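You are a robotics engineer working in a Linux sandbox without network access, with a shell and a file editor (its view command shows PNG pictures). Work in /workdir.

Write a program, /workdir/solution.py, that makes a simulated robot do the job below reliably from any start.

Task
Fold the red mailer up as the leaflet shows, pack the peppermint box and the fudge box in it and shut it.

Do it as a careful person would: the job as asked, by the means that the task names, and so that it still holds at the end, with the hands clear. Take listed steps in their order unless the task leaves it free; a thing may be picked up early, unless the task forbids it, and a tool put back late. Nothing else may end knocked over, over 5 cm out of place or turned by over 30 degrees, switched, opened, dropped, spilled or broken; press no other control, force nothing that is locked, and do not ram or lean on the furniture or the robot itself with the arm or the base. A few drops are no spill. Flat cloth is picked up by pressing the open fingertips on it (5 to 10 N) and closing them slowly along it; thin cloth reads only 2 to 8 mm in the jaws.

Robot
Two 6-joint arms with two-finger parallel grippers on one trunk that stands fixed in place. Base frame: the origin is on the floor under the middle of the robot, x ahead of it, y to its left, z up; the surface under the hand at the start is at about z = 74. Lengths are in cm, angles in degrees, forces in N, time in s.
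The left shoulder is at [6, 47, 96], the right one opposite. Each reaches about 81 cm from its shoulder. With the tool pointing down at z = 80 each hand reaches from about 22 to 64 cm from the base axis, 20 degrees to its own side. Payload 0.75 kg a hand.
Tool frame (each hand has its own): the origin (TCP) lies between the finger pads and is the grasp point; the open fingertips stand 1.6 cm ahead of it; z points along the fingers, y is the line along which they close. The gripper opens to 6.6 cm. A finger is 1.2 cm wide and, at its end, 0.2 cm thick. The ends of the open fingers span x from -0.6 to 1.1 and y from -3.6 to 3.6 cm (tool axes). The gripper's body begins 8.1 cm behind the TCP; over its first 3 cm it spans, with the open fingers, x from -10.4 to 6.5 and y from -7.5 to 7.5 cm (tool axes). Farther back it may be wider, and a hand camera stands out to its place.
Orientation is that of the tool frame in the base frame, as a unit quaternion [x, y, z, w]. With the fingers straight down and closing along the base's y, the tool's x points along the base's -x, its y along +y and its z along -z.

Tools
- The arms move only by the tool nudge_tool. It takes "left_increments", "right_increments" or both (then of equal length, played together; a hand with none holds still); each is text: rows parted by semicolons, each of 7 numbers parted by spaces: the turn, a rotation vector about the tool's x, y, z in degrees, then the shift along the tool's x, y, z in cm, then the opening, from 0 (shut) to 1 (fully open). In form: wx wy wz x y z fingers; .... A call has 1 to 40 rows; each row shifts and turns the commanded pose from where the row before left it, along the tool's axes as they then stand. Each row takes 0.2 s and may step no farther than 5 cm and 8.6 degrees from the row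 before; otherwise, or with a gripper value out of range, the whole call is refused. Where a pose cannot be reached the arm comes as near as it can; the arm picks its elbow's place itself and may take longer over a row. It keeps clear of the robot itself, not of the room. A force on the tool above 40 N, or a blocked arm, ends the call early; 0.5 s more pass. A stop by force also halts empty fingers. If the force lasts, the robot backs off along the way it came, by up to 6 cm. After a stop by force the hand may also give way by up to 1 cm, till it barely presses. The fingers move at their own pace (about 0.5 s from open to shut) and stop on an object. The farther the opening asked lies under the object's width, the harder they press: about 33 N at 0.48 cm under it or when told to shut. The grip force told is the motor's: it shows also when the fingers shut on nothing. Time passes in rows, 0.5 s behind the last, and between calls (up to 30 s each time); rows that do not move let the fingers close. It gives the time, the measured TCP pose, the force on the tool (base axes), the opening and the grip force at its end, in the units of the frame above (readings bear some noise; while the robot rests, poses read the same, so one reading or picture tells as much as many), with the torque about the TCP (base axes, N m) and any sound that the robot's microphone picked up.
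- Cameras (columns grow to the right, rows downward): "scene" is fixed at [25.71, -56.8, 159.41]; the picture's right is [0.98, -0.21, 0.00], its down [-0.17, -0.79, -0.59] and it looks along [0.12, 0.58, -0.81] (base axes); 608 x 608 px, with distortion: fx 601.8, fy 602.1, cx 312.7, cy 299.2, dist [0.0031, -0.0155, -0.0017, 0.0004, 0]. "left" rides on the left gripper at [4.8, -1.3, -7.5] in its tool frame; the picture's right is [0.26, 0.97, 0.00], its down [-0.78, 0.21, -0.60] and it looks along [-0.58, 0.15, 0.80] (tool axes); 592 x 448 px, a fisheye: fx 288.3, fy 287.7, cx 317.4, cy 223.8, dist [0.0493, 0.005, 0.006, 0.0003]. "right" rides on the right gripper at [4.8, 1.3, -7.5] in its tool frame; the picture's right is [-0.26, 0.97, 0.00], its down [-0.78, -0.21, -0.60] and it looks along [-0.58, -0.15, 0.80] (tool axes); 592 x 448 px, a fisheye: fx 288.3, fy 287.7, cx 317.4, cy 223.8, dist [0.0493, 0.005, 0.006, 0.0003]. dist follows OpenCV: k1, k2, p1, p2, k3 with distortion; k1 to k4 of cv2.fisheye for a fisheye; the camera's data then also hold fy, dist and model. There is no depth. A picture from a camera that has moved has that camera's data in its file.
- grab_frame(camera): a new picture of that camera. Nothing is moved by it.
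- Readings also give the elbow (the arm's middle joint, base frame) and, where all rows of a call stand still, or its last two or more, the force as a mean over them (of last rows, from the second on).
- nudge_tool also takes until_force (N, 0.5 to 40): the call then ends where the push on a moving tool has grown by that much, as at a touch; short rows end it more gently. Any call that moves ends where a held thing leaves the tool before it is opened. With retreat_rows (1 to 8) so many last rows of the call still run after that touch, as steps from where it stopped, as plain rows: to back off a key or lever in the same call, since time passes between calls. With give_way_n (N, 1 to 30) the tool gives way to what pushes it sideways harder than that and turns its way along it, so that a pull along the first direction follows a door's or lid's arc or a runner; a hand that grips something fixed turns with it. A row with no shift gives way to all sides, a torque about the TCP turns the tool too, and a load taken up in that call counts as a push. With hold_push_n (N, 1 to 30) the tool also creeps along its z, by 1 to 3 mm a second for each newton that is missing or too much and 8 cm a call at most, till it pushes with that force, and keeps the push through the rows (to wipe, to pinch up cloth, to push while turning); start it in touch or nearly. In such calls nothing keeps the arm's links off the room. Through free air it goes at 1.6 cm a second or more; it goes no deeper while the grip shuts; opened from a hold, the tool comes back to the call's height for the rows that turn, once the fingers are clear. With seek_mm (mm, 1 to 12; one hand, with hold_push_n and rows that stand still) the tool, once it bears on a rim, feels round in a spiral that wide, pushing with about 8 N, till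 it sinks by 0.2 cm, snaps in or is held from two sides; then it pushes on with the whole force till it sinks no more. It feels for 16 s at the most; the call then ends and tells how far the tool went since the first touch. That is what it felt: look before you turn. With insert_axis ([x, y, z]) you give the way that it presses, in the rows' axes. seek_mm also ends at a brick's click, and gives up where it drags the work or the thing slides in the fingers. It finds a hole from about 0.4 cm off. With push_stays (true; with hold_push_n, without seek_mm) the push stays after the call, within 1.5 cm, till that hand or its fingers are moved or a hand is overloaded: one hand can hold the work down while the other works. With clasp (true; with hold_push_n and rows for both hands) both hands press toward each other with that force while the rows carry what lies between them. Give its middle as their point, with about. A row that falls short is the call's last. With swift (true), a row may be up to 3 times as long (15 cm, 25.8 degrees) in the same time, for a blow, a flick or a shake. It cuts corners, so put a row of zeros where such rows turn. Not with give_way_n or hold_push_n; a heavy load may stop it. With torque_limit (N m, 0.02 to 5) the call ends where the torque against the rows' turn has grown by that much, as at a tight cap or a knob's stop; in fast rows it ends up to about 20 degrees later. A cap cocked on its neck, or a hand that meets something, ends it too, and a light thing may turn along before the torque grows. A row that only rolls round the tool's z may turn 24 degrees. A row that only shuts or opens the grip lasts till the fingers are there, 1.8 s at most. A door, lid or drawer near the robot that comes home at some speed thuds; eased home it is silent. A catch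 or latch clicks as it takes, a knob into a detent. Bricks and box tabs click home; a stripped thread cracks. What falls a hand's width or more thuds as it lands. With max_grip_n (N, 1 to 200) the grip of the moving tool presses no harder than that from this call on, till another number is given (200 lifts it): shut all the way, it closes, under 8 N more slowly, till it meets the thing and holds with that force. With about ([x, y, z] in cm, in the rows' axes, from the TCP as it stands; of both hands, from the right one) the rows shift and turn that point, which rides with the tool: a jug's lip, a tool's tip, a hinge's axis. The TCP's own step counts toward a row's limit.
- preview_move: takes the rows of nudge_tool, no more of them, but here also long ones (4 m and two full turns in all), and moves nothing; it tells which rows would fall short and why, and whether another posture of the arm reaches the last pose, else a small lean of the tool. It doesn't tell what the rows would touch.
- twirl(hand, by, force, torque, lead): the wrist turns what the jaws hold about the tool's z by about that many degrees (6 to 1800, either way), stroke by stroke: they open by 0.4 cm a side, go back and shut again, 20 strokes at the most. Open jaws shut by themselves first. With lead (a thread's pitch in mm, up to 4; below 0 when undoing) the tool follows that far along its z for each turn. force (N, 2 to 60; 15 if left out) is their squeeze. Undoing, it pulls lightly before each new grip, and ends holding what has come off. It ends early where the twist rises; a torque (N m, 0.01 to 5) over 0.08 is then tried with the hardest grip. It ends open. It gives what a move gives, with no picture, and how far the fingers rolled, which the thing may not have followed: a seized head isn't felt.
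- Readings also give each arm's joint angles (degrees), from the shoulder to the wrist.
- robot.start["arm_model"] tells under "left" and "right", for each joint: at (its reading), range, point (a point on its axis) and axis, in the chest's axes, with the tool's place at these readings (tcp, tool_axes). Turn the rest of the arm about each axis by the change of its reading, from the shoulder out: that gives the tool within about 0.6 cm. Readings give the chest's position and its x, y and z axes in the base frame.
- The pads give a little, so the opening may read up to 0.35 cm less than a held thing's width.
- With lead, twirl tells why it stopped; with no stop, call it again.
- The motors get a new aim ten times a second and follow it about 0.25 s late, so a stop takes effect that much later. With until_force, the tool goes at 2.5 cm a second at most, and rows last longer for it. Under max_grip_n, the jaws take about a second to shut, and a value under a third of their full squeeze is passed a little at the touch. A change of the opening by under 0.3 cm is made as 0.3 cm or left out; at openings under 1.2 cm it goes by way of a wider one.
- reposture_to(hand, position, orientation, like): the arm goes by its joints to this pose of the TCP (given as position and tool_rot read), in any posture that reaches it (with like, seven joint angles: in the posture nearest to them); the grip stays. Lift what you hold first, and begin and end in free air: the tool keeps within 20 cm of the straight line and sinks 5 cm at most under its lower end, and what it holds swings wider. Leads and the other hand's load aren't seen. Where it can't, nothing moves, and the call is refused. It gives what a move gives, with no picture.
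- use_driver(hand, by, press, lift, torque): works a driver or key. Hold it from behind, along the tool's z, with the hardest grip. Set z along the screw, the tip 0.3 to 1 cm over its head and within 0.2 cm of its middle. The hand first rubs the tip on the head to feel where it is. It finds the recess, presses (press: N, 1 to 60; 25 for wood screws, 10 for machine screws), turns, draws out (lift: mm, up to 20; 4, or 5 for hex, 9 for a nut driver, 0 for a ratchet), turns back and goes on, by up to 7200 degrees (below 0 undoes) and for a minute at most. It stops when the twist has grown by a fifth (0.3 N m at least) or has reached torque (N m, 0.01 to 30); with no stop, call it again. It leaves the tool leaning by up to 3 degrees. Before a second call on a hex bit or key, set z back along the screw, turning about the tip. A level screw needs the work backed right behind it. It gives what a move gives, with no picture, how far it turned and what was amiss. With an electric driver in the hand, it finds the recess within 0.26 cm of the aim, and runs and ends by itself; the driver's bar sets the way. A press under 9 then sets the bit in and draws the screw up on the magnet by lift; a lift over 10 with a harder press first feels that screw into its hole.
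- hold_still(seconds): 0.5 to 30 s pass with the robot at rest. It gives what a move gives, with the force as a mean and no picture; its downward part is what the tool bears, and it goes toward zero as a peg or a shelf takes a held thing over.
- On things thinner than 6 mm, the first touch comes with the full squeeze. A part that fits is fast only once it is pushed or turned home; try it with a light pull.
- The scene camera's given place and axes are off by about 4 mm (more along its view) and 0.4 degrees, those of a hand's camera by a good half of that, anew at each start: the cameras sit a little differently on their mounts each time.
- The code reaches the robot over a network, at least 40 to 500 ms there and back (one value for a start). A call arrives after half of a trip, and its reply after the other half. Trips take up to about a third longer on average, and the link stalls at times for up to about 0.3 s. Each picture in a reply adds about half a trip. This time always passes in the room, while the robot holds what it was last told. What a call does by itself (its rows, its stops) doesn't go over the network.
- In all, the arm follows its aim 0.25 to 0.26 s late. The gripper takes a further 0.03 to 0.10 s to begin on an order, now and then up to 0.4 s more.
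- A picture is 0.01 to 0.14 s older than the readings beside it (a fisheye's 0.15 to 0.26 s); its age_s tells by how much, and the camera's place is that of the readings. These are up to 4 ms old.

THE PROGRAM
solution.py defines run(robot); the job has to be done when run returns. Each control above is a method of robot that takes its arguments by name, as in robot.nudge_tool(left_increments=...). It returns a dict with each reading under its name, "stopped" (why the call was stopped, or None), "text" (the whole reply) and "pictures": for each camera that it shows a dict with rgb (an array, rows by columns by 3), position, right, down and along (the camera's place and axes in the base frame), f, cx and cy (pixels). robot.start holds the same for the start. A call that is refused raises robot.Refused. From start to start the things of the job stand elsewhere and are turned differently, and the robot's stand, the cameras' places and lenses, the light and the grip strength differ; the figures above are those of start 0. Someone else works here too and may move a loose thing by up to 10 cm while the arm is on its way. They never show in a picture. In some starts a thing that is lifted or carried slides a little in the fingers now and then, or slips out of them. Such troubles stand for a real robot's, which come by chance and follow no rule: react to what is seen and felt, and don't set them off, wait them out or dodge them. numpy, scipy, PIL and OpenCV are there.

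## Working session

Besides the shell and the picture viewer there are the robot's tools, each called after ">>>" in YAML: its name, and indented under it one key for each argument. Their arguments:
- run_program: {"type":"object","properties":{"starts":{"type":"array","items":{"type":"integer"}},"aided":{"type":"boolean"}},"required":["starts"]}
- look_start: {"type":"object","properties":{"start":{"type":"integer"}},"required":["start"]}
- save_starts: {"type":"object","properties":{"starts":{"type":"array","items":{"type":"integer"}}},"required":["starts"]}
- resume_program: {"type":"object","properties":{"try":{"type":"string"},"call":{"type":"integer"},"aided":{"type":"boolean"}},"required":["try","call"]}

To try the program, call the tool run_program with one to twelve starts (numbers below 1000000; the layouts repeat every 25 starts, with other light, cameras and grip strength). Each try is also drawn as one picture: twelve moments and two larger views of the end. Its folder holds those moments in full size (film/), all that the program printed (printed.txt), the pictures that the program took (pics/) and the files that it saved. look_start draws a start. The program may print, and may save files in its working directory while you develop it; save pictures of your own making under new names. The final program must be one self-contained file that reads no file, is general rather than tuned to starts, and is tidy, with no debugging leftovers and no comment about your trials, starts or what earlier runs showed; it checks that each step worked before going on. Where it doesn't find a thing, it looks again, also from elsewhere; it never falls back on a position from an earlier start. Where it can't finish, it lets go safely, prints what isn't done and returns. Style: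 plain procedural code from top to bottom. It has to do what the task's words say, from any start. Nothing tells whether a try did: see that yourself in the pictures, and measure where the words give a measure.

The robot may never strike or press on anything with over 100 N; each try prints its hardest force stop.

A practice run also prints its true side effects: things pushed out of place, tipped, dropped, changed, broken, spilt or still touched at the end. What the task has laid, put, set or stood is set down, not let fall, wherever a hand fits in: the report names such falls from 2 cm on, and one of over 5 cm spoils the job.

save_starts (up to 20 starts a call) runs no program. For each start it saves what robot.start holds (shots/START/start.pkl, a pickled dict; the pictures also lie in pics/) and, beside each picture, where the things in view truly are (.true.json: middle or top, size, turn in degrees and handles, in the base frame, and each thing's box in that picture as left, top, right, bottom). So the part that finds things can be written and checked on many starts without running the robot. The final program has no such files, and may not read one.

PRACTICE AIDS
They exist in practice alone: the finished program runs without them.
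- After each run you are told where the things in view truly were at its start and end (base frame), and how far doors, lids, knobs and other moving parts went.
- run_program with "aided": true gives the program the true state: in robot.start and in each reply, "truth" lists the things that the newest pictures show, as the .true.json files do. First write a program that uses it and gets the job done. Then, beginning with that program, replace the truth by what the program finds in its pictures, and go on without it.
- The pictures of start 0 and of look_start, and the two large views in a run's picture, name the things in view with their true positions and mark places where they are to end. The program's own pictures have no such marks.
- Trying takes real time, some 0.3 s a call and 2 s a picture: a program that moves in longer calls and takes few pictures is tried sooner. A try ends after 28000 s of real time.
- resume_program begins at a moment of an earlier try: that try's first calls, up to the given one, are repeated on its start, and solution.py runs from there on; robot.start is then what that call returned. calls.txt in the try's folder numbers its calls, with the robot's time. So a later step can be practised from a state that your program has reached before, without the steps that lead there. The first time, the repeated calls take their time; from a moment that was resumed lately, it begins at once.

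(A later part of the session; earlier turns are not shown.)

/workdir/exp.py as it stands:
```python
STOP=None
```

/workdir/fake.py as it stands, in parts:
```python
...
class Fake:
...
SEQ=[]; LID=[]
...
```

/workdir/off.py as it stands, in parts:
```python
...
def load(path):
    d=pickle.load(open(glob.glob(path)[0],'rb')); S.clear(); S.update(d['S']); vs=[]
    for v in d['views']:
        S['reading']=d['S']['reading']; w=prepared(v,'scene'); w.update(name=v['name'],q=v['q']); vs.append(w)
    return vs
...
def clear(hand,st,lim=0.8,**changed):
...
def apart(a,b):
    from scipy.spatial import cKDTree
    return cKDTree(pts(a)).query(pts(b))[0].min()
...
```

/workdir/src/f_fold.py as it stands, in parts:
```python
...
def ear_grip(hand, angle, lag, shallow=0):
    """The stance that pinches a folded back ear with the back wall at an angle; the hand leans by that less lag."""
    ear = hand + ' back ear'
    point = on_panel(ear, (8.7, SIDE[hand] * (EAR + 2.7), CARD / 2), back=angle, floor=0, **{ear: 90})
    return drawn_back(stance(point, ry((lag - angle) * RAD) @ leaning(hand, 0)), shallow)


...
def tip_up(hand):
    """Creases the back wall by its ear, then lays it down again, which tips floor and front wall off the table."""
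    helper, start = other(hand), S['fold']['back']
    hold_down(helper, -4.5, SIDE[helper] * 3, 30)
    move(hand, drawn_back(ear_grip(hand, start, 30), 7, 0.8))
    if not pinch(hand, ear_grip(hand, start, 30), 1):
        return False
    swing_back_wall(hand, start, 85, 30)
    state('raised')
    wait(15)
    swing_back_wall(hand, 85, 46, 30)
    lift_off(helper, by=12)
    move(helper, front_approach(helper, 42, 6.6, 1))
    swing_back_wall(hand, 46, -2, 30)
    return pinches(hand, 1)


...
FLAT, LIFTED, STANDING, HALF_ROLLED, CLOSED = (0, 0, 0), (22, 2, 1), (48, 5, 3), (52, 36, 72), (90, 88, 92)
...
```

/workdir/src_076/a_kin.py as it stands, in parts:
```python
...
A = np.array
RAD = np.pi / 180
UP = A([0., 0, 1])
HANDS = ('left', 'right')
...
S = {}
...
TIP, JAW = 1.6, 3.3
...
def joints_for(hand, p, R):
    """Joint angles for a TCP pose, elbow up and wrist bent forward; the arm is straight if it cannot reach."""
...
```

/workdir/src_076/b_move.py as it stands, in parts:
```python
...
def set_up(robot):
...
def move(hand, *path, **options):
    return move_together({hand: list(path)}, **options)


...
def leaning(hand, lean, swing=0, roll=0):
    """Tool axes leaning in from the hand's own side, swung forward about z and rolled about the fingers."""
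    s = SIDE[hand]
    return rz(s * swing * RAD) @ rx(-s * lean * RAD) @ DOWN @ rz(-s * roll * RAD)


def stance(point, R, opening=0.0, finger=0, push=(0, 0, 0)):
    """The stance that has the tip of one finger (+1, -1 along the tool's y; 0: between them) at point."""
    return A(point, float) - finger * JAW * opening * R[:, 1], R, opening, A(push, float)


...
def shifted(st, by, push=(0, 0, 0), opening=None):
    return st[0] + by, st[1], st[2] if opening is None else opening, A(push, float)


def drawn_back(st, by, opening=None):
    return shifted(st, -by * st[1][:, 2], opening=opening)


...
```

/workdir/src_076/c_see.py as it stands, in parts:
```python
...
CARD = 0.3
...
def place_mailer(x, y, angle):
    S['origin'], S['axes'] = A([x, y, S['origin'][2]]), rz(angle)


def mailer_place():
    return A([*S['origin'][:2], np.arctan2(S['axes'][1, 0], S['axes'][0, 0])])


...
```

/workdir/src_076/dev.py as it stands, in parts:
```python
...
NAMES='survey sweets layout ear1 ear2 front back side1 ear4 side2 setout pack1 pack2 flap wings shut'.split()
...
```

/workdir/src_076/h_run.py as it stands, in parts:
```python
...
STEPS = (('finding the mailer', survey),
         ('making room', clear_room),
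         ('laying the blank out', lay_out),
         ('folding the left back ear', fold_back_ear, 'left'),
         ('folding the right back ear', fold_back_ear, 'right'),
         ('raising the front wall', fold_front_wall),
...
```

```bash
cd /workdir && cat runs/081_start109/pics/214_scene.json | head -c 900; echo; ls runs/081_start109/film; for r in runs/081_start*; do echo $r; grep -n "{'r': 2[0-9]}" $r/calls_log.txt | head -3 | cut -c1-140; done; for r in runs/080_start*; do echo $r; grep -n "{'r': 2[0-9]}" $r/calls_log.txt | head -2 | cut -c1-140; done
```

```text
{"position": [-19.21, -59.87, 190.8], "right": [0.7607, -0.6491, 0.0], "down": [-0.5348, -0.6268, -0.5667], "along": [0.3679, 0.4311, -0.8239], "f": 828.7, "cx": 312.7, "cy": 299.2, "fy": 829.2, "dist": [0.0031, -0.0155, -0.0017, 0.0004, 0], "model": "radial", "age_s": 0.084}
00_0s.png
01_478s.png
02_752s.png
03_857s.png
04_932s.png
05_1036s.png
06_1075s.png
07_1142s.png
08_1205s.png
09_1239s.png
10_1358s.png
11_1366s.png
runs/081_start104
29:74 92 {'r': 22} [ 0.5 -0.3 -0.2 -0.8  0.4  0.2] [ 0.3  0.5 -0.  -0.9 -0.5  0.3] 
86:159 257 {'r': 21} [ 0.4  1.2  1.2 -0.2 -0.5 -0.4] [ 0.4  0.8 -0.1  0.7 -0.1 -0.7] 
98:179 302 {'r': 20} [ 0.3  1.3  0.8  0.2 -0.2 -0.7] [ 0.4  0.1  0.7  0.  -0.4 -0.1] 
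runs/081_start109
22:62 92 {'r': 22} [ 0.5 -0.5 -0.  -0.2  0.1  0.7] [-0.   0.9  0.2 -1.2  0.1  0.7] 
77:147 259 {'r': 22} [ 0.5  1.6  1.   0.  -0.3 -0.2] [ 0.2  0.7 -0.6 -0.7  0.2  0.1] 
89:167 305 {'r': 22} [ 0.   1.5  0.9 -0.1  0.1 -0.1] [ 0.5  2.6  0.4 -0.1 -0.2 -0.7] {'stops so far': '1, the hardest at 40 N', 'stopped in 
runs/081_start20
72:139 233 {'r': 22} [ 0.3  2.3 -0.3 -0.4  0.7 -0. ] [-0.   0.7 -0.5 -0.3 -0.1 -0.1] 
84:159 278 {'r': 20} [ 0.1  1.7 -0.3 -0.2  0.5  0.1] [ 0.1  0.1 -0.1 -0.1  0.1 -0.1] 
94:172 331 {'r': 28} [-0.1  0.7 -0.4  0.5 -0.3 -0.5] [-0.3  1.1 -0.3  0.3 -0.1 -0.4] 
runs/081_start24
81:154 264 {'r': 21} [ 0.1  1.6 -0.5 -0.2  0.5  0.2] [ 0.1  1.  -0.3  0.8  0.2 -1. ] 
93:174 313 {'r': 20} [ 0.   1.2  0.2  0.7  0.4 -0.5] [ 0.3 -0.2  1.1  0.2 -0.5 -0.2] 
103:187 368 {'r': 28} [-0.3  0.4 -0.3  0.9 -0.  -0.8] [-0.1  1.   0.2  0.6  0.  -0.3] 
runs/081_start7
28:73 113 {'r': 20} [ 0.3 -0.7 -0.  -0.5  0.2  0.5] [-0.2 -2.   0.7 -0.7 -0.   0. ] 
85:158 290 {'r': 21} [ 0.3  1.   1.1 -0.  -0.8 -0.3] [ 0.2  0.7 -0.5 -0.1 -0.5  0. ] 
97:178 340 {'r': 22} [-0.   1.1  0.7 -0.2  0.1 -0.1] [ 0.3  0.8 -1.2 -0.3  0.7  0.4] 
runs/081_start8
37:92 138 {'r': 22} [-0.   0.3 -0.1 -0.3  0.1  0.2] [-0.4  0.4 -0.7 -0.6  0.2 -0.1] 
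41:97 149 {'r': 29} [-0.   0.5 -0.2 -0.3  0.3  0.2] [ 0.4 -0.7  0.1 -0.1  0.6  0.4] 
86:166 304 {'r': 22} [ 0.2  1.6  0.4  0.  -0.  -0.1] [ 0.1  0.4 -0.2  0.1 -0.3 -0.1] 
runs/080_start104
29:70 90 {'r': 22} [ 0.4 -0.1 -0.4 -0.8  0.4  0.8] [-0.2  0.5 -1.1 -0.7  0.2 -0.4] 
86:155 252 {'r': 21} [ 0.2  1.7  0.3 -0.4 -0.2  0.1] [-0.1  0.6 -1.1 -0.7 -0.4  0.5] 
runs/080_start106
21:59 104 {'r': 28} [-0.1  0.1 -0.1 -0.2  0.1 -0.3] [ 0.6 -0.7  0.4 -0.4  0.1  0.8] 
74:139 296 {'r': 23} [ 0.3  1.7  0.3 -0.4  0.2  0.1] [-0.2  0.7 -0.4 -0.4 -0.3 -0.1] 
runs/080_start109
22:60 90 {'r': 22} [ 0.2 -0.7  0.  -0.2  0.2  0.5] [ 0.3  0.7  0.4 -1.2  0.2  1. ] 
78:144 256 {'r': 23} [ 0.3  1.3  0.2  0.1 -0.1 -0.1] [ 0.7  0.5 -0.5 -1.3 -0.5  0.8] 
runs/080_start15
74:139 239 {'r': 21} [ 0.5  0.9  0.8 -0.5 -0.2  0.1] [ 0.2  0.8 -0.4  0.2 -0.3 -0.4] 
86:159 287 {'r': 21} [ 0.3  1.2  0.4 -0.  -0.  -0.1] [ 0.1 -0.5  1.3 -0.2 -0.5 -0.5] 
runs/080_start18
74:139 231 {'r': 22} [ 0.2  1.3  0.5 -0.  -0.1 -0.3] [ 0.3  1.2 -0.1  0.3 -0.9 -0.7] 
96:172 328 {'r': 26} [ 0.2  0.4 -0.7  0.8  0.2 -0.8] [-0.2  0.8  0.2 -0.   0.1 -0.1] 
runs/080_start24
73:138 250 {'r': 22} [ 0.2  1.3  0.1 -0.3  0.   0.5] [ 0.4  0.8 -0.2  1.2 -0.4 -1.3] 
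95:171 353 {'r': 27} [-0.1  0.7 -0.6  0.6 -0.1 -0.5] [-0.1  1.5 -0.3  0.4  0.3 -0.3] 
runs/080_start43
74:139 242 {'r': 22} [ 0.5  1.4  0.8  0.2 -0.7 -0.1] [-0.1  0.8 -0.2  0.2 -0.9 -1.1] 
86:159 288 {'r': 20} [ 0.3  1.7  1.   0.9  0.1 -1. ] [ 0.1 -0.   0.6 -0.8 -0.4  0.2] 
runs/080_start7
30:71 112 {'r': 20} [ 0.2 -0.2 -0.4 -0.4  0.3  0.2] [-0.3 -2.1  1.  -0.5 -0.8 -0.2] 
87:156 288 {'r': 22} [ 0.3  2.   0.3 -0.7  0.3  0.3] [ 0.3  0.4 -0.4 -0.1 -0.7  0.3] 
runs/080_start8
33:75 124 {'r': 27} [ 0.2  0.2 -0.1 -0.6  0.3  0.4] [ 0.3 -1.   0.5 -0.1  0.   0.3] 
78:144 280 {'r': 22} [ 0.1  1.3  0.8 -0.3 -0.4 -0.1] [-0.1  1.  -0.8  0.1  0.3 -0.4] 
runs/080_start9
22:60 85 {'r': 22} [ 0.3 -0.8  0.1 -0.2  0.5  0.3] [-0.1  1.3  0.3 -1.  -0.2  0.7] 
43:97 142 {'r': 20} [ 0.  -1.6  0.   0.3  0.1 -0.1] [ 0.1  1.2 -1.1 -0.1 -0.1  0.4] 
```

```bash
cd /workdir && cat off.py | head -120
```

```text
import pickle,glob,json
from solution import *
import solution
def load(path):
    d=pickle.load(open(glob.glob(path)[0],'rb')); S.clear(); S.update(d['S']); vs=[]
    for v in d['views']:
        S['reading']=d['S']['reading']; w=prepared(v,'scene'); w.update(name=v['name'],q=v['q']); vs.append(w)
    return vs
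def true_place(n):
    T={t['name']:t for t in json.load(open(f'/workdir/shots/{n}/pics/000_scene.true.json'))['things']}
    c=A(T['red mailer']['centre'][:2]); P=[];Q=[]
    inv={v:k for k,v in MY.items()}
    for k,t in T.items():
        if 'handles' in t and 'flap' not in k:
            nm=inv[SH[k]]; s=SIDE[nm.split()[0]]
            Q.append((0,s*22.23) if 'inner' in nm else (18.63,s*13.3) if 'wing' in nm else (8.28 if 'back' in nm else -8.28,s*13.94)); P.append(t['handles'][0][:2])
    P=A(P)-c;Q=A(Q); a=np.arctan2((Q[:,0]*P[:,1]-Q[:,1]*P[:,0]).sum(),(P*Q).sum())
    return A([*c,a])

# ---- gripper clearance checker (tool axes, origin at the mid tip)
def _box(x0,x1,y0,y1,d0,d1,h=0.7):
    g=np.stack(np.meshgrid(*[np.linspace(a,b,int(abs(b-a)/h)+2) for a,b in((x0,x1),(y0,y1),(-d0,-d1))]),-1).reshape(-1,3)
    return g
def grip_points(o):
    P=[];N=[]
    for f in(1,-1):
        for d in np.arange(0,9.7,0.25):
            w=min(0.5+0.315*d,2.85);t=min(0.2+0.4*d,2.4)
            for x in np.linspace(-w,w,int(2*w/0.3)+2):
                for y in np.linspace(0,t,int(t/0.3)+2): P.append((x,f*(JAW*o+y),-d));N.append('f%+d'%f)
    for n,b in(('rail',(-3,3,-7.5,7.5,9.7,12.7)),('body',(-3,3,-4,4,12.7,22)),('cam',(3,6.5,-3,3,9,12.5)),('big',(-10.4,-3,-2.5,2.5,10,15))):
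        g=_box(*b);P+=list(g);N+=[n]*len(g)
    return A(P),A(N)
_GP={}
def clear(hand,st,lim=0.8,**changed):
    o=round(st[2],2)
    if o not in _GP:_GP[o]=grip_points(o)
    L,N=_GP[o];P=L@st[1].T+st[0];out=[]
    fr=panel_frames({**S['fold'],**changed})
    for name in PANELS:
        R,t=fr[name];Q=(P-t)@R;dz=np.abs(Q[:,2]-.15)-.15;i=np.flatnonzero(dz<lim)
        if not len(i):continue
        poly=A(PANELS[name][3]);a=poly;b=np.roll(poly,-1,0);e=b-a;q=Q[i,:2][:,None]-a
        tt=np.clip((q*e).sum(-1)/(e*e).sum(-1),0,1);de=np.linalg.norm(q-tt[...,None]*e,axis=-1).min(1)
        cr=e[:,0]*q[...,1]-e[:,1]*q[...,0];ins=(cr>=0).all(1)|(cr<=0).all(1)
        d=np.where(ins,dz[i],np.hypot(de,np.maximum(dz[i],0)))
        if d.min()<lim:
            j=i[d<max(d.min(),0)+0.03];k=j[np.argmin(L[j,2])]
            out.append('%s %.1f(%s d%.1f)'%(MY.get(name,name),d.min(),N[k],-L[k,2]))
    k=P[:,2].argmin()
    if P[k,2]<lim:out.append('table %.1f(%s d%.1f)'%(P[k,2],N[k],-L[k,2]))
    B=P@S['axes'].T+S['origin'];m=np.maximum(B[:,0]-17,B[:,2]-83)
    if m.min()<2:out.append('platform %.1f(%s)'%(m.min(),N[m.argmin()]))
    try:
        R=S['axes']@st[1];q=np.round(joints_for(hand,S['origin']+S['axes']@st[0]-TIP*R[:,2],R)/RAD).astype(int)
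        bad=np.any(q*RAD<LOWEST)or np.any(q*RAD>HIGHEST)
        out.append('q'+str(q.tolist())+(' BAD' if bad else ''))
    except Trouble: out.append('UNREACHABLE')
    return '; '.join(out)
def pts(st):
    o=round(st[2],2)
    if o not in _GP:_GP[o]=grip_points(o)
    return _GP[o][0][::5]@st[1].T+st[0]
def apart(a,b):
    from scipy.spatial import cKDTree
    return cKDTree(pts(a)).query(pts(b))[0].min()
def margin(hand,st,skip=1.5,body=2.3,fold=None,stride=3):
    """least clearance of all but the tip; also joint check"""
    o=round(st[2],2)
    if o not in _GP:_GP[o]=grip_points(o)
    L,N=_GP[o];L=L[::stride];L=L[L[:,2]<-skip];P=L@st[1].T+st[0]
    best=min((P[:,2]-np.where(L[:,2]<-8.9,body,0)).min(),3)
    B=P@S['axes'].T+S['origin'];best=min(best,np.maximum(B[:,0]-17,B[:,2]-83).min()-1)
    fr=panel_frames({**S['fold'],**(fold or {})})
    for name in PANELS:
        R,t=fr[name];Q=(P-t)@R;dz=np.abs(Q[:,2]-.15)-.15;i=np.flatnonzero(dz<best)
        if not len(i):continue
        poly=A(PANELS[name][3]);a=poly;b=np.roll(poly,-1,0);e=b-a;q=Q[i,:2][:,None]-a
        tt=np.clip((q*e).sum(-1)/(e*e).sum(-1),0,1);de=np.linalg.norm(q-tt[...,None]*e,axis=-1).min(1)
        cr=e[:,0]*q[...,1]-e[:,1]*q[...,0];ins=(cr>=0).all(1)|(cr<=0).all(1)
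        best=min(best,np.where(ins,dz[i],np.hypot(de,np.maximum(dz[i],0))).min())
    return best
def joints(hand,st):
    try:
        R=S['axes']@st[1];q=joints_for(hand,S['origin']+S['axes']@st[0]-TIP*R[:,2],R)
    except Trouble: return None
    if np.any(q<LOWEST+.1)or np.any(q>HIGHEST-.05) or q[4]<15*RAD: return None
    return np.round(q/RAD).astype(int)
```

```bash
cd /workdir && cat > t1.py <<'E'
from off import *
import sys
def ck(path):
    d=pickle.load(open(path,'rb'))
    return d
for run,ckf in (('081_start109','ck_288.9.pkl'),):
    d=ck(f'runs/{run}/{ckf}')
    S.clear(); S.update(d if 'fold' in d else d['S'])
    print(mailer_place(), S['arm']['right']['offset']/RAD, S['arm']['left']['offset']/RAD)
    hold=stance([-4.5,3,CARD+0.1],leaning('left',30,0,90))
    for back in (7,4,0):
        st=drawn_back(ear_grip('right',0,30),back,0.8)
        print(back, st[0], clear('right',st,lim=2), 'apart', apart(st,hold))
        R=S['axes']@st[1]
        q=joints_for('right',S['origin']+S['axes']@st[0]-TIP*R[:,2],R)
        print(np.round(q/RAD))
    print(clear('left',hold,lim=2))
E
python3 t1.py; cat src/a_kin.py
```

```text
[32.57 -2.77 -0.02] [-1.69 -0.29  0.21  1.95  2.13 -1.57] [ 0.52 -0.4   0.27  0.09 -1.87  0.92]
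7 [12.2  -9.49  8.91] q[35, 68, 23, 19, 113, 40] apart 14.70117902012608
[ 35.  68.  23.  19. 113.  40.]
4 [10.7  -9.49  6.31] rbe 1.9(f+1 d0.0); q[36, 62, 39, 18, 103, 37] apart 13.588168374737778
[ 36.  62.  39.  18. 103.  37.]
0 [ 8.7  -9.49  2.85] rbe 1.6(f+1 d3.0); q[37, 60, 50, 18, 94, 36] apart 11.85890674530177
[37. 60. 50. 18. 94. 36.]
floor -0.1(f+1 d0.2); F 0.8(f+1 d0.8); table 0.2(f+1 d0.0); q[58, 38, 102, 50, 21, 103]
"""Folds the red mailer as its leaflet shows, packs the peppermint box and the fudge box in it and shuts it.

Lengths are in cm and forces in N. Crease angles and the leans of a hand are in degrees, other angles in radians.
The dict S holds what is known of the robot, the mailer and the sweets.
"""
import cv2
import numpy as np
from scipy.ndimage import map_coordinates
from scipy.spatial.transform import Rotation as Rot

A = np.array
RAD = np.pi / 180
UP = A([0., 0, 1])
HANDS = ('left', 'right')
SIDE = {'left': 1, 'right': -1}
S = {}


class Trouble(Exception):
    """A step could not be done."""


def tried(step, *args):
    """Runs a step; False if the step says so or runs into trouble."""
    try:
        return step(*args) is not False
    except Trouble as trouble:
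        print('Hindered: %s.' % trouble)
        note('RETRY', step.__name__, trouble)
        return False


def other(hand):
    return HANDS[1 - HANDS.index(hand)]


# ---------------------------------------------------------------- arm geometry
UPPER, FORE, WRIST, BEND = 30.594, 30.0, 19.95, np.arctan2(6, 30)
TIP, JAW = 1.6, 3.3


def unit(v):
    return A(v, float) / np.linalg.norm(v)


def rx(a):
    return A([[1, 0, 0], [0, np.cos(a), -np.sin(a)], [0, np.sin(a), np.cos(a)]])


def ry(a):
    return A([[np.cos(a), 0, np.sin(a)], [0, 1, 0], [-np.sin(a), 0, np.cos(a)]])


def rz(a):
    return A([[np.cos(a), -np.sin(a), 0], [np.sin(a), np.cos(a), 0], [0, 0, 1]])


def turn_of(R):
    return Rot.from_matrix(R).as_rotvec()


def turned(w):
    return Rot.from_rotvec(w).as_matrix()


def chain(hand, q):
    """TCP, tool axes, and a point and the axis of each joint."""
    s, shoulder = SIDE[hand], S['shoulder'][hand]
    R1 = rz(-s * q[0])
    elbow = shoulder + UPPER * (R1 @ ry(q[1] + BEND))[:, 2]
    R3 = R1 @ ry(q[1] + q[2])
    wrist = elbow + FORE * R3[:, 2]
    R4 = R3 @ rz(-s * q[3])
    R = R4 @ ry(q[4]) @ rz(-s * q[5])
    points = A([shoulder, shoulder, elbow, wrist, wrist, wrist])
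    axes = A([[0, 0, -s], R1[:, 1], R1[:, 1], -s * R3[:, 2], R4[:, 1], -s * R[:, 2]])
    return wrist + WRIST * R[:, 2], R, points, axes


def jacobian(hand, q, point):
    points, axes = chain(hand, q)[2:]
    return np.vstack([np.cross(axes, point - points).T, axes.T])


def joints_for(hand, p, R):
    """Joint angles for a TCP pose, elbow up and wrist bent forward; the arm is straight if it cannot reach."""
    s = SIDE[hand]
    w = p - WRIST * R[:, 2] - S['shoulder'][hand]
    d = np.clip(np.linalg.norm(w), 1, UPPER + FORE - 0.01)
    swing, slope = np.arctan2(w[1], w[0]), np.arctan2(np.hypot(w[0], w[1]), w[2])
    upper = slope - np.arccos((UPPER ** 2 + d * d - FORE ** 2) / (2 * UPPER * d))
    fore = slope + np.arccos((FORE ** 2 + d * d - UPPER ** 2) / (2 * FORE * d))
    W = (rz(swing) @ ry(fore)).T @ R
    return A([-s * swing, upper - BEND, fore - upper + BEND, -s * np.arctan2(W[1, 2], W[0, 2]),
              np.arccos(np.clip(W[2, 2], -1, 1)), -s * np.arctan2(W[2, 1], -W[2, 0])])
```

```bash
cd /workdir && python3 - <<'E'
from PIL import Image
ns=['214','217','226','227','230','234','239','243','247']
import os
ims=[]
for n in ns:
    p=f'runs/081_start109/pics/{n}_scene.png'
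    if os.path.exists(p): ims.append((n,Image.open(p)))
W=Image.new('RGB',(608*3,608*2))
for i,(n,im) in enumerate(ims[:6]):
    W.paste(im,(608*(i%3),608*(i//3))); print(n)
W.save('/tmp/w.png')
E
```

```text
214
217
227
230
234
239
```

```bash
cd /workdir && cat fake.py; cat strip.py
```

```text
"""kinematic dry run of the steps: python errors, joint limits, platform clearance"""
import sys,os; os.makedirs('/tmp/fk',exist_ok=True)
from off import *
import solution as M
os.chdir('/tmp/fk'); open('log.txt','w')
class Fake:
    Refused=KeyError
    def __init__(s,n):
        s.start=pickle.load(open(f'/workdir/shots/{n}/start.pkl','rb')); s.n=0; s.t=0; s.w={h:6.6 for h in HANDS}
        s.pose={h:(A(s.start[h+'_position'],float),Rot.from_quat(s.start[h+'_tool_rot']).as_matrix()) for h in HANDS}; s.worst={}
    def rep(s):
        r=dict(stopped=None,text='',clock=s.t)
        for h in HANDS:
            p,R=chain(h,S['arm'][h]['aim'])[:2]
            r.update({h+'_position':p,h+'_tool_rot':Rot.from_matrix(R).as_quat(),h+'_width':s.w[h],h+'_wrist_force':[0,0,0],h+'_grip_force':0})
        return r
    def nudge_tool(s,**k):
        for h in HANDS:
            if h+'_increments' in k:
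                rows=k[h+'_increments'].split(';'); s.w[h]=float(rows[-1].split()[-1])*6.6; n=len(rows)
        s.t+=0.2*n+0.8; return s.rep()
    def hold_still(s,seconds): s.t+=seconds; return s.rep()
    def grab_frame(s,camera): return s.rep()
_row=M.row_to; LOG=[]
def trail():
    f=sys._getframe(2); out=[]
    while f and len(out)<2:
        if f.f_code.co_name not in('move','tried','move_together','<module>'): out.append('%s:%d'%(f.f_code.co_name,f.f_lineno))
        f=f.f_back
    return '<'.join(out)
def row_to(hand,q,opening,push):
    st=stance_of(hand,q); st=(st[0],st[1],round(opening,1),push); o=aimed(other(hand)); LOG.append((hand,q.copy(),st,dict(S['fold']),mailer_place(),(o[0],o[1],round(o[2],1)),sys._getframe(2).f_code.co_name if sys._getframe(2).f_code.co_name!='move' else sys._getframe(3).f_code.co_name,sys._getframe(1).f_locals.get('step',0),trail()))
    return _row(hand,q,opening,push)
M.row_to=row_to
M.look=lambda *n:[]; M.pinches=lambda h,l:True
def refit(views,creases,choices):
    for c in choices:
        k=next(iter(c[0]))
        if 'outer' in k: S['fold'].update(side_creases(k.split()[0],SEQ.pop(0))); S['clicks']=2*(S['fold'][k]==90)
        elif k.endswith('back ear'): S['fold'][k]=100
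        elif k=='lid': S['fold']['lid']=LID.pop(0)
    return True
M.refit=refit; M.scan=lambda v,c:S['fold'].update(floor=43,back=43); M.fit_back_wall=lambda v:S['fold'].update(back=86)
SEQ=[]; LID=[]
def platform(st,place):
    L=grip_points(st[2])[0][::7] if st[2] not in GP else GP[st[2]]; GP[st[2]]=L
    B=(L@st[1].T+st[0])@rz(place[2]).T+[*place[:2],74]; return np.maximum(B[:,0]-17,B[:,2]-83).min()
GP={}
def report(name):
    out=''
    for h in HANDS:
        L=[l for l in LOG if l[0]==h]
        if not L: continue
        Q=A([l[1] for l in L])/RAD; jump=np.abs(np.diff(Q,axis=0)).max() if len(Q)>1 else 0
        out+=f" {h[0]}: lo{np.round(Q.min(0)).astype(int)[[1,3,4,5]]} hi{np.round(Q.max(0)).astype(int)[[1,3,4,5]]} jump{jump:.0f} plat{min(platform(l[2],l[4]) for l in L):.1f}"
    ap=min([(apart(l[2],l[5]),l[6]) for l in LOG[::4]] or [(0,'')]); print('%-7s t=%4.0f'%(name,S['robot'].t),out,'apart %.1f %s'%ap)
    if name in sys.argv:
        seen={}; keepf=S['fold']
        for l in LOG[::2]:
            S['fold']=l[3]; m=margin(l[0],l[2],skip=4,body=0)
            if m<seen.get((l[0],l[6]),(0.8,))[0]: seen[l[0],l[6]]=(m,np.round(l[2][0],1),clear(l[0],l[2]))
        S['fold']=keepf
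        for k,v in seen.items(): print('    ',k,'%.1f'%v[0],*v[1:])
    if 'audit' in sys.argv:
        seen={}; keepf=S['fold']; keepp=mailer_place()
        for l in LOG:
            if l[7]<2: continue
            S['fold']=l[3]; m=margin(l[0],l[2],skip=-1,body=0,stride=2)
            if m<seen.get((l[0],l[8]),(1.6,))[0]: seen[l[0],l[8]]=(m,np.round(l[2][0],1),clear(l[0],l[2],lim=1.6).split('; q')[0][:90])
        S['fold']=keepf
        for k,v in seen.items():
            if not k[1].startswith('set_grip'): print('    ',k[0][0],k[1],'%.1f'%v[0],*v[1:])
    LOG.clear()
if __name__=='__main__':
    set_up(Fake(3)); place_mailer(*true_place(3)); S['sweets']={'peppermint box':A([49,42,1.6]),'fudge box':A([49,-42,1.6])}
    M.sight=lambda name,v,o,a,span:(0.1,A([0.,0,0])); M.holds=lambda h,n:True
    M.sight_on_table=lambda name,v:(0.1,A([49,42 if name[0]=='p' else -42,1.6]))
    _w=M.width; M.width=lambda h:3.0 if 'shut'==CUR else _w(h)
    for name,(_,step,*args) in list(zip(NAMES,STEPS))[1:]:
        CUR=name; SEQ[:]=[FLAT,STANDING,HALF_ROLLED,CLOSED,CLOSED,CLOSED]; LID[:]=[0,0,30,80,90]
        try: step(*args)
        except Trouble as e: print('TROUBLE',name,e)
        report(name)
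    print(os.popen('grep -E "RETRY|posture" log.txt').read())
"""src/[a-z]_*.py -> final.py without debug lines"""
import glob,re,ast,sys
out=[]
for f in sorted(glob.glob('/workdir/src/[a-z]_*.py')):
    for l in open(f).read().split('\n')[:-1]:
        if re.match(r'\s*(state|note|belief|keep|note_call|note_heard)\(',l): continue
        out.append(l)
s='\n'.join(out).rstrip('\n')+'\n'
ast.parse(s)
for i,l in enumerate(s.split('\n')):
    if len(l)>120: print('long',i+1,l)
    if re.search(r'\b(state|note|belief|keep)\(',l): print('debug',i+1,l)
open('/workdir/final.py','w').write(s); print(len(out),'lines')
```

```bash
cd /workdir && cat src/e_sweets.py src/g_shut.py
```

```text
# ---------------------------------------------------------------- the boxes of sweets
# Size of each box, and of its green part from the top down: a label, or the whole box.
SWEETS = {'peppermint box': ((13.5, 4.8, 1.7), (8.6, 2.6, 0)), 'fudge box': ((10.5, 5.2, 1.8), (10.5, 5.2, 1.8))}
PACKING_PLACE = A([39.5, 0, 0])
TIP_HEIGHT = 0.4


def rays(cam, uv):
    """Directions, in the camera's axes, of picture places."""
    xy = (uv - [cam['cx'], cam['cy']]) / [cam['f'], cam['fy']]
    r = np.linalg.norm(xy, axis=1) + 1e-9
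    a, d = np.arctan(r), cam['dist']
    if cam['model'] == 'fisheye':
        for _ in range(8):
            a = r / (1 + a ** 2 * (d[0] + a ** 2 * (d[1] + a ** 2 * (d[2] + a ** 2 * d[3]))))
    return np.column_stack([xy * (np.sin(a) / r)[:, None], np.cos(a)])


def green_shapes(view):
    rgb = cv2.GaussianBlur(view['rgb'].astype(np.float32), (0, 0), 0.8)
    green = (rgb[..., 1] - np.maximum(rgb[..., 0], rgb[..., 2])) / (rgb[..., 1] + 20) > 0.13
    green = cv2.morphologyEx(green.astype(np.uint8), cv2.MORPH_CLOSE, np.ones((9, 9)))
    shapes = cv2.findContours(green, cv2.RETR_EXTERNAL, cv2.CHAIN_APPROX_SIMPLE)[0]
    return [cv2.convexHull(shape)[:, 0].astype(float) for shape in shapes if cv2.contourArea(shape) > 30]


def common_part(a, b):
    """Points round the area that two outlines share."""
    points = [point for outline, border in ((a, b), (b, a))
              for point in np.linspace(outline, np.roll(outline, 1, 0), 12).reshape(-1, 2)
              if cv2.pointPolygonTest(border, point.tolist(), True) > -0.02]
    return cv2.convexHull(A(points or [[0, 0]], np.float32))


def sight(name, views, origin, axes, span):
    """The best sighting of a box lying within a span of a plane's origin: how far off its size is, and its place."""
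    (_, _, height), (length, breadth, depth) = SWEETS[name]
    best = np.inf, None
    for view in views:
        p, R = camera_pose(view)
        p, R = axes.T @ (p - origin), axes.T @ R
        for shape in green_shapes(view):
            ways = rays(view, shape) @ R.T
            if ways[:, 2].max() > -0.15:
                continue
            plan = common_part(*[(p + ways * (z - p[2]) / ways[:, 2:])[:, :2].astype(np.float32)
                                 for z in (height, height - depth)])
            if cv2.contourArea(plan) < 3:
                continue
            (x, y), sides, angle = cv2.minAreaRect(plan)
            angle = (angle + 90 * (sides[1] > sides[0])) * RAD
            ends = A([(u, v, 0) for u in (-6, -5.5, -5, 5, 5.5, 6) for v in np.linspace(-1.5, 1.5, 7)])
            red = sample(view['red'], pixels(view, (ends @ rz(angle).T + [x, y, height] - p) @ R))
            striped = 0.15 < np.mean(np.nan_to_num(red) > 0.25) < 0.8
            miss = abs(max(sides) / length - 1) + abs(min(sides) / breadth - 1) + 0.5 * (depth == 0 and not striped)
            if miss < best[0] and abs(x) < span[0] and abs(y) < span[1]:
                best = miss, A([x, y, angle])
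    return best


def sight_on_table(name, views):
    miss, place = sight(name, views, A([45, 0, S['origin'][2]]), np.eye(3), (30, 62))
    return miss, None if place is None else place + [45, 0, 0]


def search_for(name):
    """Looks over both sides of the table, from several places, till a box is seen."""
    for x, y, roll in ((28, 35, 0), (36, 42, 45), (42, 28, -40), (44, 36, 100), (30, 18, 0)):
        move_together({hand: [from_base((x, SIDE[hand] * y, 20), leaning(hand, 0, 0, roll), 1)] for hand in HANDS},
                      step=3.5, squeeze=200)
        miss, place = sight_on_table(name, look('scene', *HANDS))
        if miss < 0.45:
            return place
    raise Trouble('the %s is not to be seen' % name)


def ease(hand, st):
    """How well a stance suits the arm: below 0 it is out of reach or too near the robot's platform."""
    try:
        q = motor_angles(hand, *st[:2])
    except Trouble:
        return -9
    corners = A([(x, y, -9.7) for x in (-3, 3) for y in (-7.5, 7.5)] + [(-10.4, 0, -10), (6.5, 0, -9)])
    corners = (corners @ st[1].T + st[0]) @ S['axes'].T + S['origin']
    room = np.maximum(corners[:, 0] - 17, corners[:, 2] - 83).min() - 2.3
    return min(room / 4, (HIGHEST - q).min() / 0.15 - 0.2, (q - LOWEST).min() / 0.15 - 0.5, 1)


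def sweet_grip(hand, place):
    """The tool axes that suit best to take a box across its width: in the base frame and in the box's own."""
    options = []
    for flip in (0, np.pi):
        for along in (0, 15, -15, 30, -30):
            for across in (0, 9, -9):
                R = rz(place[2] + flip) @ rx(across * RAD) @ ry(along * RAD) @ DOWN
                room = min(ease(hand, from_base((*place[:2], z), R, 1)) for z in (0.5, 9))
                options.append((min(room, 0.7) - abs(along) / 50 - abs(across) / 20 - 5 * (room < 0), along, R))
    score, along, R = max(options, key=lambda option: option[0])
    if score < -4:
        raise Trouble('a box of sweets is out of reach')
    return R, ry(along * RAD) @ DOWN


def holds(hand, name):
    return -0.7 < width(hand) - SWEETS[name][0][1] < 0.35


def grasp(hand, name, place):
    """Takes a box that lies at a place and lifts it a little; tells whether it came along."""
    R, S['held'] = sweet_grip(hand, place)
    grip = from_base((*place[:2], TIP_HEIGHT + JAW * abs(R[2, 1])), R, 1)
    move(hand, shifted(grip, 8 * UP), shifted(grip, 3 * UP))
    settle(hand, tries=2)
    seen = sight_on_table(name, look(hand))[1]
    note('hover', seen, place)
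    if seen is None or np.linalg.norm(seen[:2] - place[:2]) > 2:
        return False
    move(hand, grip, step=0.5)
    if where(hand)[0][2] > grip[0][2] + 0.6:
        return False
    set_grip(hand, 0)
    state('gripped', [hand])
    return holds(hand, name) and move(hand, shifted(grip, 3 * UP, opening=0), step=0.8) and holds(hand, name)


def pick_up(name):
    """Finds a box, takes it and lifts it; returns the hand that holds it."""
    place = S['sweets'].pop(name, None)
    for attempt in range(10):
        if place is None:
            place = search_for(name)
        if S['fold']['front'] and np.all(np.abs((place - mailer_place()) @ S['axes'])[:2] < (FLOOR + 1, EAR + 1)):
            raise Trouble('the %s lies askew in the mailer' % name)
        hand = HANDS[int(place[1] < 0)]
        R = sweet_grip(hand, place)[0]
        move(hand, from_base(A([*place[:2], 10]) + 2.5 * R[:, 0] * [1, 1, 0], R, 1), step=3.5)
        settle(hand)
        miss, seen = sight_on_table(name, look(hand))
        note('sight', name, '%.2f' % miss, seen)
        if miss < 0.25 and np.linalg.norm(seen[:2] - place[:2]) < 2.5 and abs(np.sin(seen[2] - place[2])) < 0.3:
            if tried(grasp, hand, name, seen):
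                return hand
            note('RETRY grasp')
            set_grip(hand, 1)
            move(hand, shifted(aimed(hand), 7 * UP))
        place = seen if miss < 0.25 or miss < 1 and attempt % 2 == 0 else None
    raise Trouble('the %s could not be picked up' % name)


def holding(hand, point, tilt=0):
    """The stance that has the held box's underside at a point, its length along v and its far side tilted up."""
    options = [stance(point + TIP_HEIGHT * box[:, 2], box @ S['held'])
               for box in (ry(-tilt * RAD) @ rz(SIDE[hand] * turn * RAD) for turn in (-90, 90))]
    return options[0] if ease(hand, options[0]) > 0 else options[1]


def set_aside(hand, name):
    """Sets the held box down far out on the hand's own side; tells whether it got there."""
    spot = (49, SIDE[hand] * 42)
    there = holding(hand, from_base((*spot, 0), DOWN, 0)[0])
    done = holds(hand, name) and move(hand, shifted(there, 2.5 * UP), step=2)
    if done:
        settle(hand, tries=1)
        done = move(hand, there, step=0.4)
    set_grip(hand, 1)
    state('parked %s' % done, [hand])
    if done:
        S['sweets'][name] = A([*spot, mailer_place()[2] + np.pi / 2])
    stand_by(hand)
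    return done


def in_the_way(name):
    if name not in S['sweets']:
        S['sweets'][name] = search_for(name)
    (length, breadth, _), (x, y, angle) = SWEETS[name][0], S['sweets'][name]
    rim = A([(u, v, 0) for u in np.linspace(-0.5, 0.5, 7) * length for v in (-breadth / 2, breadth / 2)])
    rim = rim @ rz(angle).T + [x, y, 0]
    return x < 28 or np.any(np.abs(rim[:, 1]) < np.where(rim[:, 0] < 48, 32, 19))


def clear_room():
    """Moves the boxes out of the room that the folding needs."""
    for name in SWEETS:
        for attempt in range(6):
            if in_the_way(name):
                set_aside(pick_up(name), name)
        if in_the_way(name):
            raise Trouble('the %s could not be moved aside' % name)


def slid_in_hand(hand, name):
    """How far the held box's middle is from the fingers; None if it does not lie square in them."""
    point, R = where(hand)[:2]
    box = R @ S['held'].T
    origin = S['origin'] + S['axes'] @ (point - TIP_HEIGHT * box[:, 2])
    miss, seen = sight(name, look(hand), origin, S['axes'] @ box, (3.5, 2))
    note('in hand', '%.2f' % miss, seen)
    return seen[0] * box[:, 0] if miss < 0.35 else None


def lay_in(hand, name, floor, only_if_square):
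    """Lays the held box in the mailer, leaning back to pass between the front wall and the upright lid."""
    tilt, u = np.interp(floor, [0.3, 2], [23, 20.5]), np.interp(floor, [0.3, 2], [2.3, 1.6])
    if not move(hand, holding(hand, A([u - 2, SIDE[hand] * 27, 3]), tilt / 2), step=2):
        return
    fetch(other(hand), BESIDE, PACKING_PLACE, 2)
    there = holding(hand, A([u, 0, floor + 1.2]), tilt)
    over = shifted(there, [-1, 0, 7.7 - floor])
    if not (holds(hand, name) and move(hand, shifted(over, [-1, SIDE[hand] * 19, 0]), over, step=2)):
        return
    settle(hand, tries=2)
    slid = slid_in_hand(hand, name)
    state('over', [hand])
    if slid is not None:
        there, over = shifted(there, -slid), shifted(over, -slid)
    elif only_if_square:
        return
    if move(hand, over, shifted(there, [-0.4, 0, 3.5]), shifted(there, 2 * UP), shifted(there, 1.2 * UP), step=0.6):
        state('nearly down', [hand])
        move(hand, shifted(there, np.clip(aimed(hand)[0] - where(hand)[0], -1, 1)), step=0.4)
        state('down', [hand])
        set_grip(hand, (SWEETS[name][0][1] + 0.45) / (2 * JAW))
    state('opened', [hand])
    move(hand, shifted(aimed(hand), 2.5 * UP), shifted(over, 0, opening=aimed(hand)[2]), step=0.8)


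def take_back(hand, name):
    """Carries a box that could not be laid in out over the side wall and sets it down."""
    here = aimed(hand)
    if abs(here[0][1]) < 20:
        above = shifted(here, [-0.5, 0, 9.5 - here[0][2]])
        move(hand, above, shifted(above, [-1, SIDE[hand] * 20 - here[0][1], 0]), step=2)
    set_aside(hand, name)


def is_packed(hand, name, floor):
    views = locate([hand], OVER_FRONT, ('lid',))
    miss, seen = sight(name, views, S['origin'] + floor * UP, S['axes'], (5, 8))
    note('packed', '%.2f' % miss, seen)
    stand_by(*HANDS)
    return miss < 0.7


def pack(name, floor):
    """Packs a box on a floor of some height: the mailer's own, or the box under it."""
    for attempt in range(6):
        hand = pick_up(name)
        tried(lay_in, hand, name, floor, attempt < 2)
        if aimed(hand)[2] == 0 and holds(hand, name):
            take_back(hand, name)
        elif is_packed(hand, name, floor) or is_packed(other(hand), name, floor):
            return
        note('RETRY pack')
    raise Trouble('the %s could not be packed' % name)


# ---------------------------------------------------------------- the flap and the wings
# The flap is left short of square, so that its spring holds it against the front wall and keeps the lid down.
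FLAP_BENT = 68


def push_front_wall(hand):
    """Pushes the front wall upright, so that it will bear on the flap."""
    s = SIDE[hand]
    before = stance((-8, s * 3.5, 4.5), leaning(hand, 25, 0, 90), 0.75, -s)
    move(hand, shifted(before, [-0.5, s * 4, 8]), before)
    settle(hand, tries=1)
    move(hand, shifted(before, [2.1, 0, 0]), step=0.3)
    state('front pushed')
    move(hand, before, shifted(before, [0, s * 4, 8]))
    S['fold']['front'] = 90


def flap_grip(hand, angle):
    """The stance that pinches the tuck flap from the side."""
    s = SIDE[hand]
    R = tool((-np.sin(25 * RAD), -s * np.cos(25 * RAD), 0), (0, 0, s))
    return riding('flap', stance((26, s * 6.4, CARD / 2), R), flap=angle, lid=0)


def overfold_flap(hand):
    start = S['fold']['flap']
    if not pinch(hand, flap_grip(hand, start), 1):
        return False
    move(hand, *[flap_grip(hand, angle) for angle in np.linspace(start, 125, 22)[1:]], step=0.5)
    state('turned')
    wait(15)
    held = pinches(hand, 1)
    move(hand, *[flap_grip(hand, angle) for angle in np.linspace(125, FLAP_BENT, 9)[1:]], step=0.5)
    return held


def fold_flap(hand):
    """While the other hand holds the mailer: squares the front wall, and bends the flap till it stays bent."""
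    take_wall(other(hand))
    push_front_wall(hand)
    move(hand, stance((-2, SIDE[hand] * 20, 20), leaning(hand, 40), 1))
    for attempt in range(4):
        move(hand, drawn_back(flap_grip(hand, S['fold']['flap']), 9, 1))
        check(hand, ('lid', 'flap'), angles_of('flap', 0, 20, 35, 50, FLAP_BENT))
        if S['fold']['lid'] + S['fold']['flap'] > FLAP_BENT - 11:
            return
        if tried(overfold_flap, hand):
            S['fold']['flap'] = FLAP_BENT
        back_off(hand, 8, 0.6)
    raise Trouble('the flap does not fold')


def on_lid(hand, v):
    return on_panel('lid', (17.4, SIDE[hand] * v, CARD / 2))


def round_wing(hand, *points):
    """Stances with one fingertip at some points before the upright lid and the other finger behind it."""
    s = SIDE[hand]
    return [stance(on_lid(hand, v) + [u, 0, 0], leaning(hand, 58, 0, 90), 0.9, s) for u, v in points]


def hold_lid(hand):
    grip = stance(on_lid(hand, 6.8), leaning(hand, 58, 0, 90))
    for attempt in range(3):
        move(hand, shifted(drawn_back(grip, 13, 1), [-3, 0, 0]), drawn_back(grip, 11, 0.8))
        if tried(pinch, hand, grip, 1):
            return
        note('RETRY lid')
        back_off(hand, 11)
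        locate([hand], BESIDE, ('lid', 'flap'))
    raise Trouble('the lid cannot be taken')


def clamp_wing(hand):
    s = SIDE[hand]
    path = round_wing(hand, (2.9, 12.8), (0.2, 12.8), (-2.5, 12.2), (-4, 10), (-4.1, 7.5), (-3.2, 5.6))
    for attempt in range(3):
        move(hand, shifted(path[2], [0, s * 9, 4]), shifted(path[0], [0, s * 6, 3]))
        settle(hand)
        if tried(sweep_and_clamp, hand, path, on_lid(hand, 5.2) - [0.25, 0, 0]):
            return
        note('RETRY wing')
        back_off(hand, 10)
    raise Trouble('the %s wing does not fold' % hand)


def leave_wing(hand):
    move(hand, *round_wing(hand, (-2, 6), (-3, 7.3), (-3.3, 9), (-3.3, 10.5)), step=0.6)
    move(hand, shifted(aimed(hand), [0, SIDE[hand] * 8, 4]))
    S['fold'][hand + ' wing'] = 100


def fold_wings(hand):
    """Each wing is folded while the other hand steadies the lid."""
    helper = other(hand)
    back_off(helper, 8)
    move(helper, shifted(aimed(helper), [0, SIDE[helper] * 8, 2]))
    hold_lid(helper)
    clamp_wing(hand)
    back_off(helper, 10, 0.9)
    clamp_wing(helper)
    leave_wing(hand)
    leave_wing(helper)


# ---------------------------------------------------------------- shutting
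SHUTTING_PLACE = A([37.6, 0, 0])
HIGH_BESIDE = -4, 18, 22, 30


def ridge_grip(hand, lid, flap=112, gap=3.5, press=0):
    """The stance with the front fingertip on the flap and the rear one behind the lid, either side of their crease."""
    R = ry(-max(lid - 25, -15) * RAD) @ leaning(hand, 25, 0, -90)
    point = on_panel('flap', (26.2, SIDE[hand] * 1.5, -0.1), lid=lid, flap=flap)
    return stance(point, R, gap / (2 * JAW), -SIDE[hand], -press * UP)


def tuck_in(hand):
    """Squeezes lid and flap together at their crease, swings the flap in behind the front wall and lets it go."""
    s, lid = SIDE[hand], max(S['fold']['lid'], 0)
    first = ridge_grip(hand, lid, S['fold']['flap'], 5.6)
    move(hand, viewing(hand, *HIGH_BESIDE), shifted(first, [-3, s * 3, 6]), shifted(first, 3 * UP))
    move(hand, first, ridge_grip(hand, lid + 2, 95, 5), ridge_grip(hand, lid + 6, 105, 4.4, 2), step=0.5)
    move(hand, ridge_grip(hand, lid + 10, 110, 3.9, 3), step=0.3)
    swing = [shifted(ridge_grip(hand, angle), 0, -4 * UP, 0) for angle in np.linspace(lid + 10, 69, 17)]
    move(hand, swing[0], squeeze=10)
    state('squeezed')
    if not (1.8 < width(hand) < 4.2 and move(hand, *swing[1:], step=0.4)):
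        return False
    state('swung')
    point, R = where(hand)[:2]
    rear = point + s * width(hand) / 2 * R[:, 1]
    S['arm'][hand]['opening'] = width(hand) / (2 * JAW)

    def rear_finger(z, lean, opening, push):
        return stance([*rear[:2], z], ry(-lean * RAD) @ leaning(hand, 25, 0, -90), opening, s, -push * UP)
    move(hand, *[rear_finger(rear[2], *key, 2) for key in ((34, 0.58), (22, 0.7), (10, 0.8))], step=0.3, squeeze=200)
    state('opened')
    move(hand, rear_finger(6.7, 10, 0.8, 2), rear_finger(6.5, 10, 0.8, 8), step=0.2)
    state('pressed')
    wait(30)
    lift_off(hand, by=8)


def press_lid(hand):
    """Presses a nearly shut lid home."""
    st = stance((-3.5, 0, 6.6), leaning(hand, 20))
    move(hand, shifted(st, 7 * UP))
    move(hand, shifted(st, 2.5 * UP))
    move(hand, st, step=0.25)
    move(hand, pressing(hand, 10), step=0.05)
    wait(30)
    lift_off(hand, by=8)


def shut(hand):
    """Tucks the flap in and presses the lid down, until the lid is seen to stay shut."""
    S['fold'].update(front=90, back=90)
    ajar = [{'lid': lid, 'flap': FLAP_BENT if lid < 60 else 90} for lid in (*range(0, 60, 6), *range(63, 91, 3))]
    for attempt in range(6):
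        locate(HANDS, BESIDE, ('lid',), ajar)
        state('lid seen %.0f' % S['fold']['lid'])
        if S['fold']['lid'] > 87:
            return
        if S['fold']['lid'] < 25 and not is_at(SHUTTING_PLACE, 1):
            stand_by(other(hand))
            fetch(hand, BESIDE, SHUTTING_PLACE, 1)
            locate(HANDS, BESIDE, ('lid',), ajar)
        if not tried(tuck_in if S['fold']['lid'] < 58 else press_lid, hand):
            withdraw(hand)
        move(hand, viewing(hand, *HIGH_BESIDE))
    raise Trouble('the lid does not stay shut')
```

```bash
cd /workdir && python3 - <<'E'
import re
p='src/f_fold.py'; s=open(p).read()
s=s.replace("    move(hand, drawn_back(ear_grip(hand, start, 30), 7, 0.8))\n","    move(hand, shifted(drawn_back(ear_grip(hand, start, 30), 3.5, 0.8), 3 * UP))\n")
open(p,'w').write(s)
E
./mk.sh exp.py
cat > sweep.py <<'E'
from fake import *
import itertools
def go(place,names):
    set_up(Fake(3)); place_mailer(*place); S['sweets']={}
    M.drag_to=lambda *a:None
    res=[]
    for name,(_,step,*args) in list(zip(NAMES,STEPS))[1:]:
        if name not in names: continue
        SEQ[:]=[FLAT,STANDING,HALF_ROLLED,CLOSED,CLOSED,CLOSED]
        try: step(*args)
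        except Trouble as e: res.append('TROUBLE %s %s'%(name,e))
        for h in HANDS:
            L=[l for l in LOG if l[0]==h]
            if not L: continue
            Q=A([l[1] for l in L])/RAD
            k=Q[:,2].argmin(); j=Q[:,1].argmax()
            if Q[k,2]<38: res.append('%s %s q3=%.0f q2=%.0f %s'%(name,h[0],Q[k,2],Q[j,1],L[k][8].split('<')[0]))
        LOG.clear()
    return res
for x,y,a in itertools.product((29.5,31.2,32.5,33.2),(-6,-2),(-5,2)):
    print(x,y,a,go(A([x,y,a*RAD]),('ear1','ear2','front','back')))
print(os.popen('grep -E "RETRY|posture" log.txt').read())
E
python3 sweep.py 2>&1 | cut -c1-250
```

```text
29.5 -6 -5 []
29.5 -6 2 []
29.5 -2 -5 []
29.5 -2 2 []
31.2 -6 -5 []
31.2 -6 2 []
31.2 -2 -5 []
31.2 -2 2 ['front r q3=34 q2=65 pinch:702']
32.5 -6 -5 []
32.5 -6 2 []
32.5 -2 -5 []
Hindered: the right arm cannot take the posture needed.
Hindered: the right arm cannot take the posture needed.
Hindered: the right arm cannot take the posture needed.
Hindered: the left arm cannot take the posture needed.
32.5 -2 2 ['TROUBLE front the front wall cannot be taken', 'TROUBLE back the left arm cannot take the posture needed']
33.2 -6 -5 []
33.2 -6 2 []
33.2 -2 -5 []
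Hindered: the right arm cannot take the posture needed.
Hindered: the right arm cannot take the posture needed.
Hindered: the right arm cannot take the posture needed.
Hindered: the left arm cannot take the posture needed.
33.2 -2 2 ['TROUBLE front the front wall cannot be taken', 'TROUBLE back the left arm cannot take the posture needed']
posture [ 37.  69.  19.  19. 115.  39.]
RETRY tip_up the right arm cannot take the posture needed
RETRY tip up
posture [ 37.  69.  19.  19. 115.  39.]
RETRY tip_up the right arm cannot take the posture needed
RETRY tip up
posture [ 37.  69.  19.  19. 115.  39.]
RETRY tip_up the right arm cannot take the posture needed
RETRY tip up
posture [ 40.  73.  13.  18. 112.  46.]
RETRY pinch the left arm cannot take the posture needed
posture [ 41.  62.  13.  11. 116.  47.]
posture [ 37.  72.  13.  19. 118.  40.]
RETRY tip_up the right arm cannot take the posture needed
RETRY tip up
posture [ 37.  72.  13.  19. 118.  40.]
RETRY tip_up the right arm cannot take the posture needed
RETRY tip up
posture [ 37.  72.  13.  19. 118.  40.]
RETRY tip_up the right arm cannot take the posture needed
RETRY tip up
posture [ 40.  73.  13.  18. 112.  46.]
RETRY pinch the left arm cannot take the posture needed
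posture [ 41.  62.  13.  11. 116.  47.]
```

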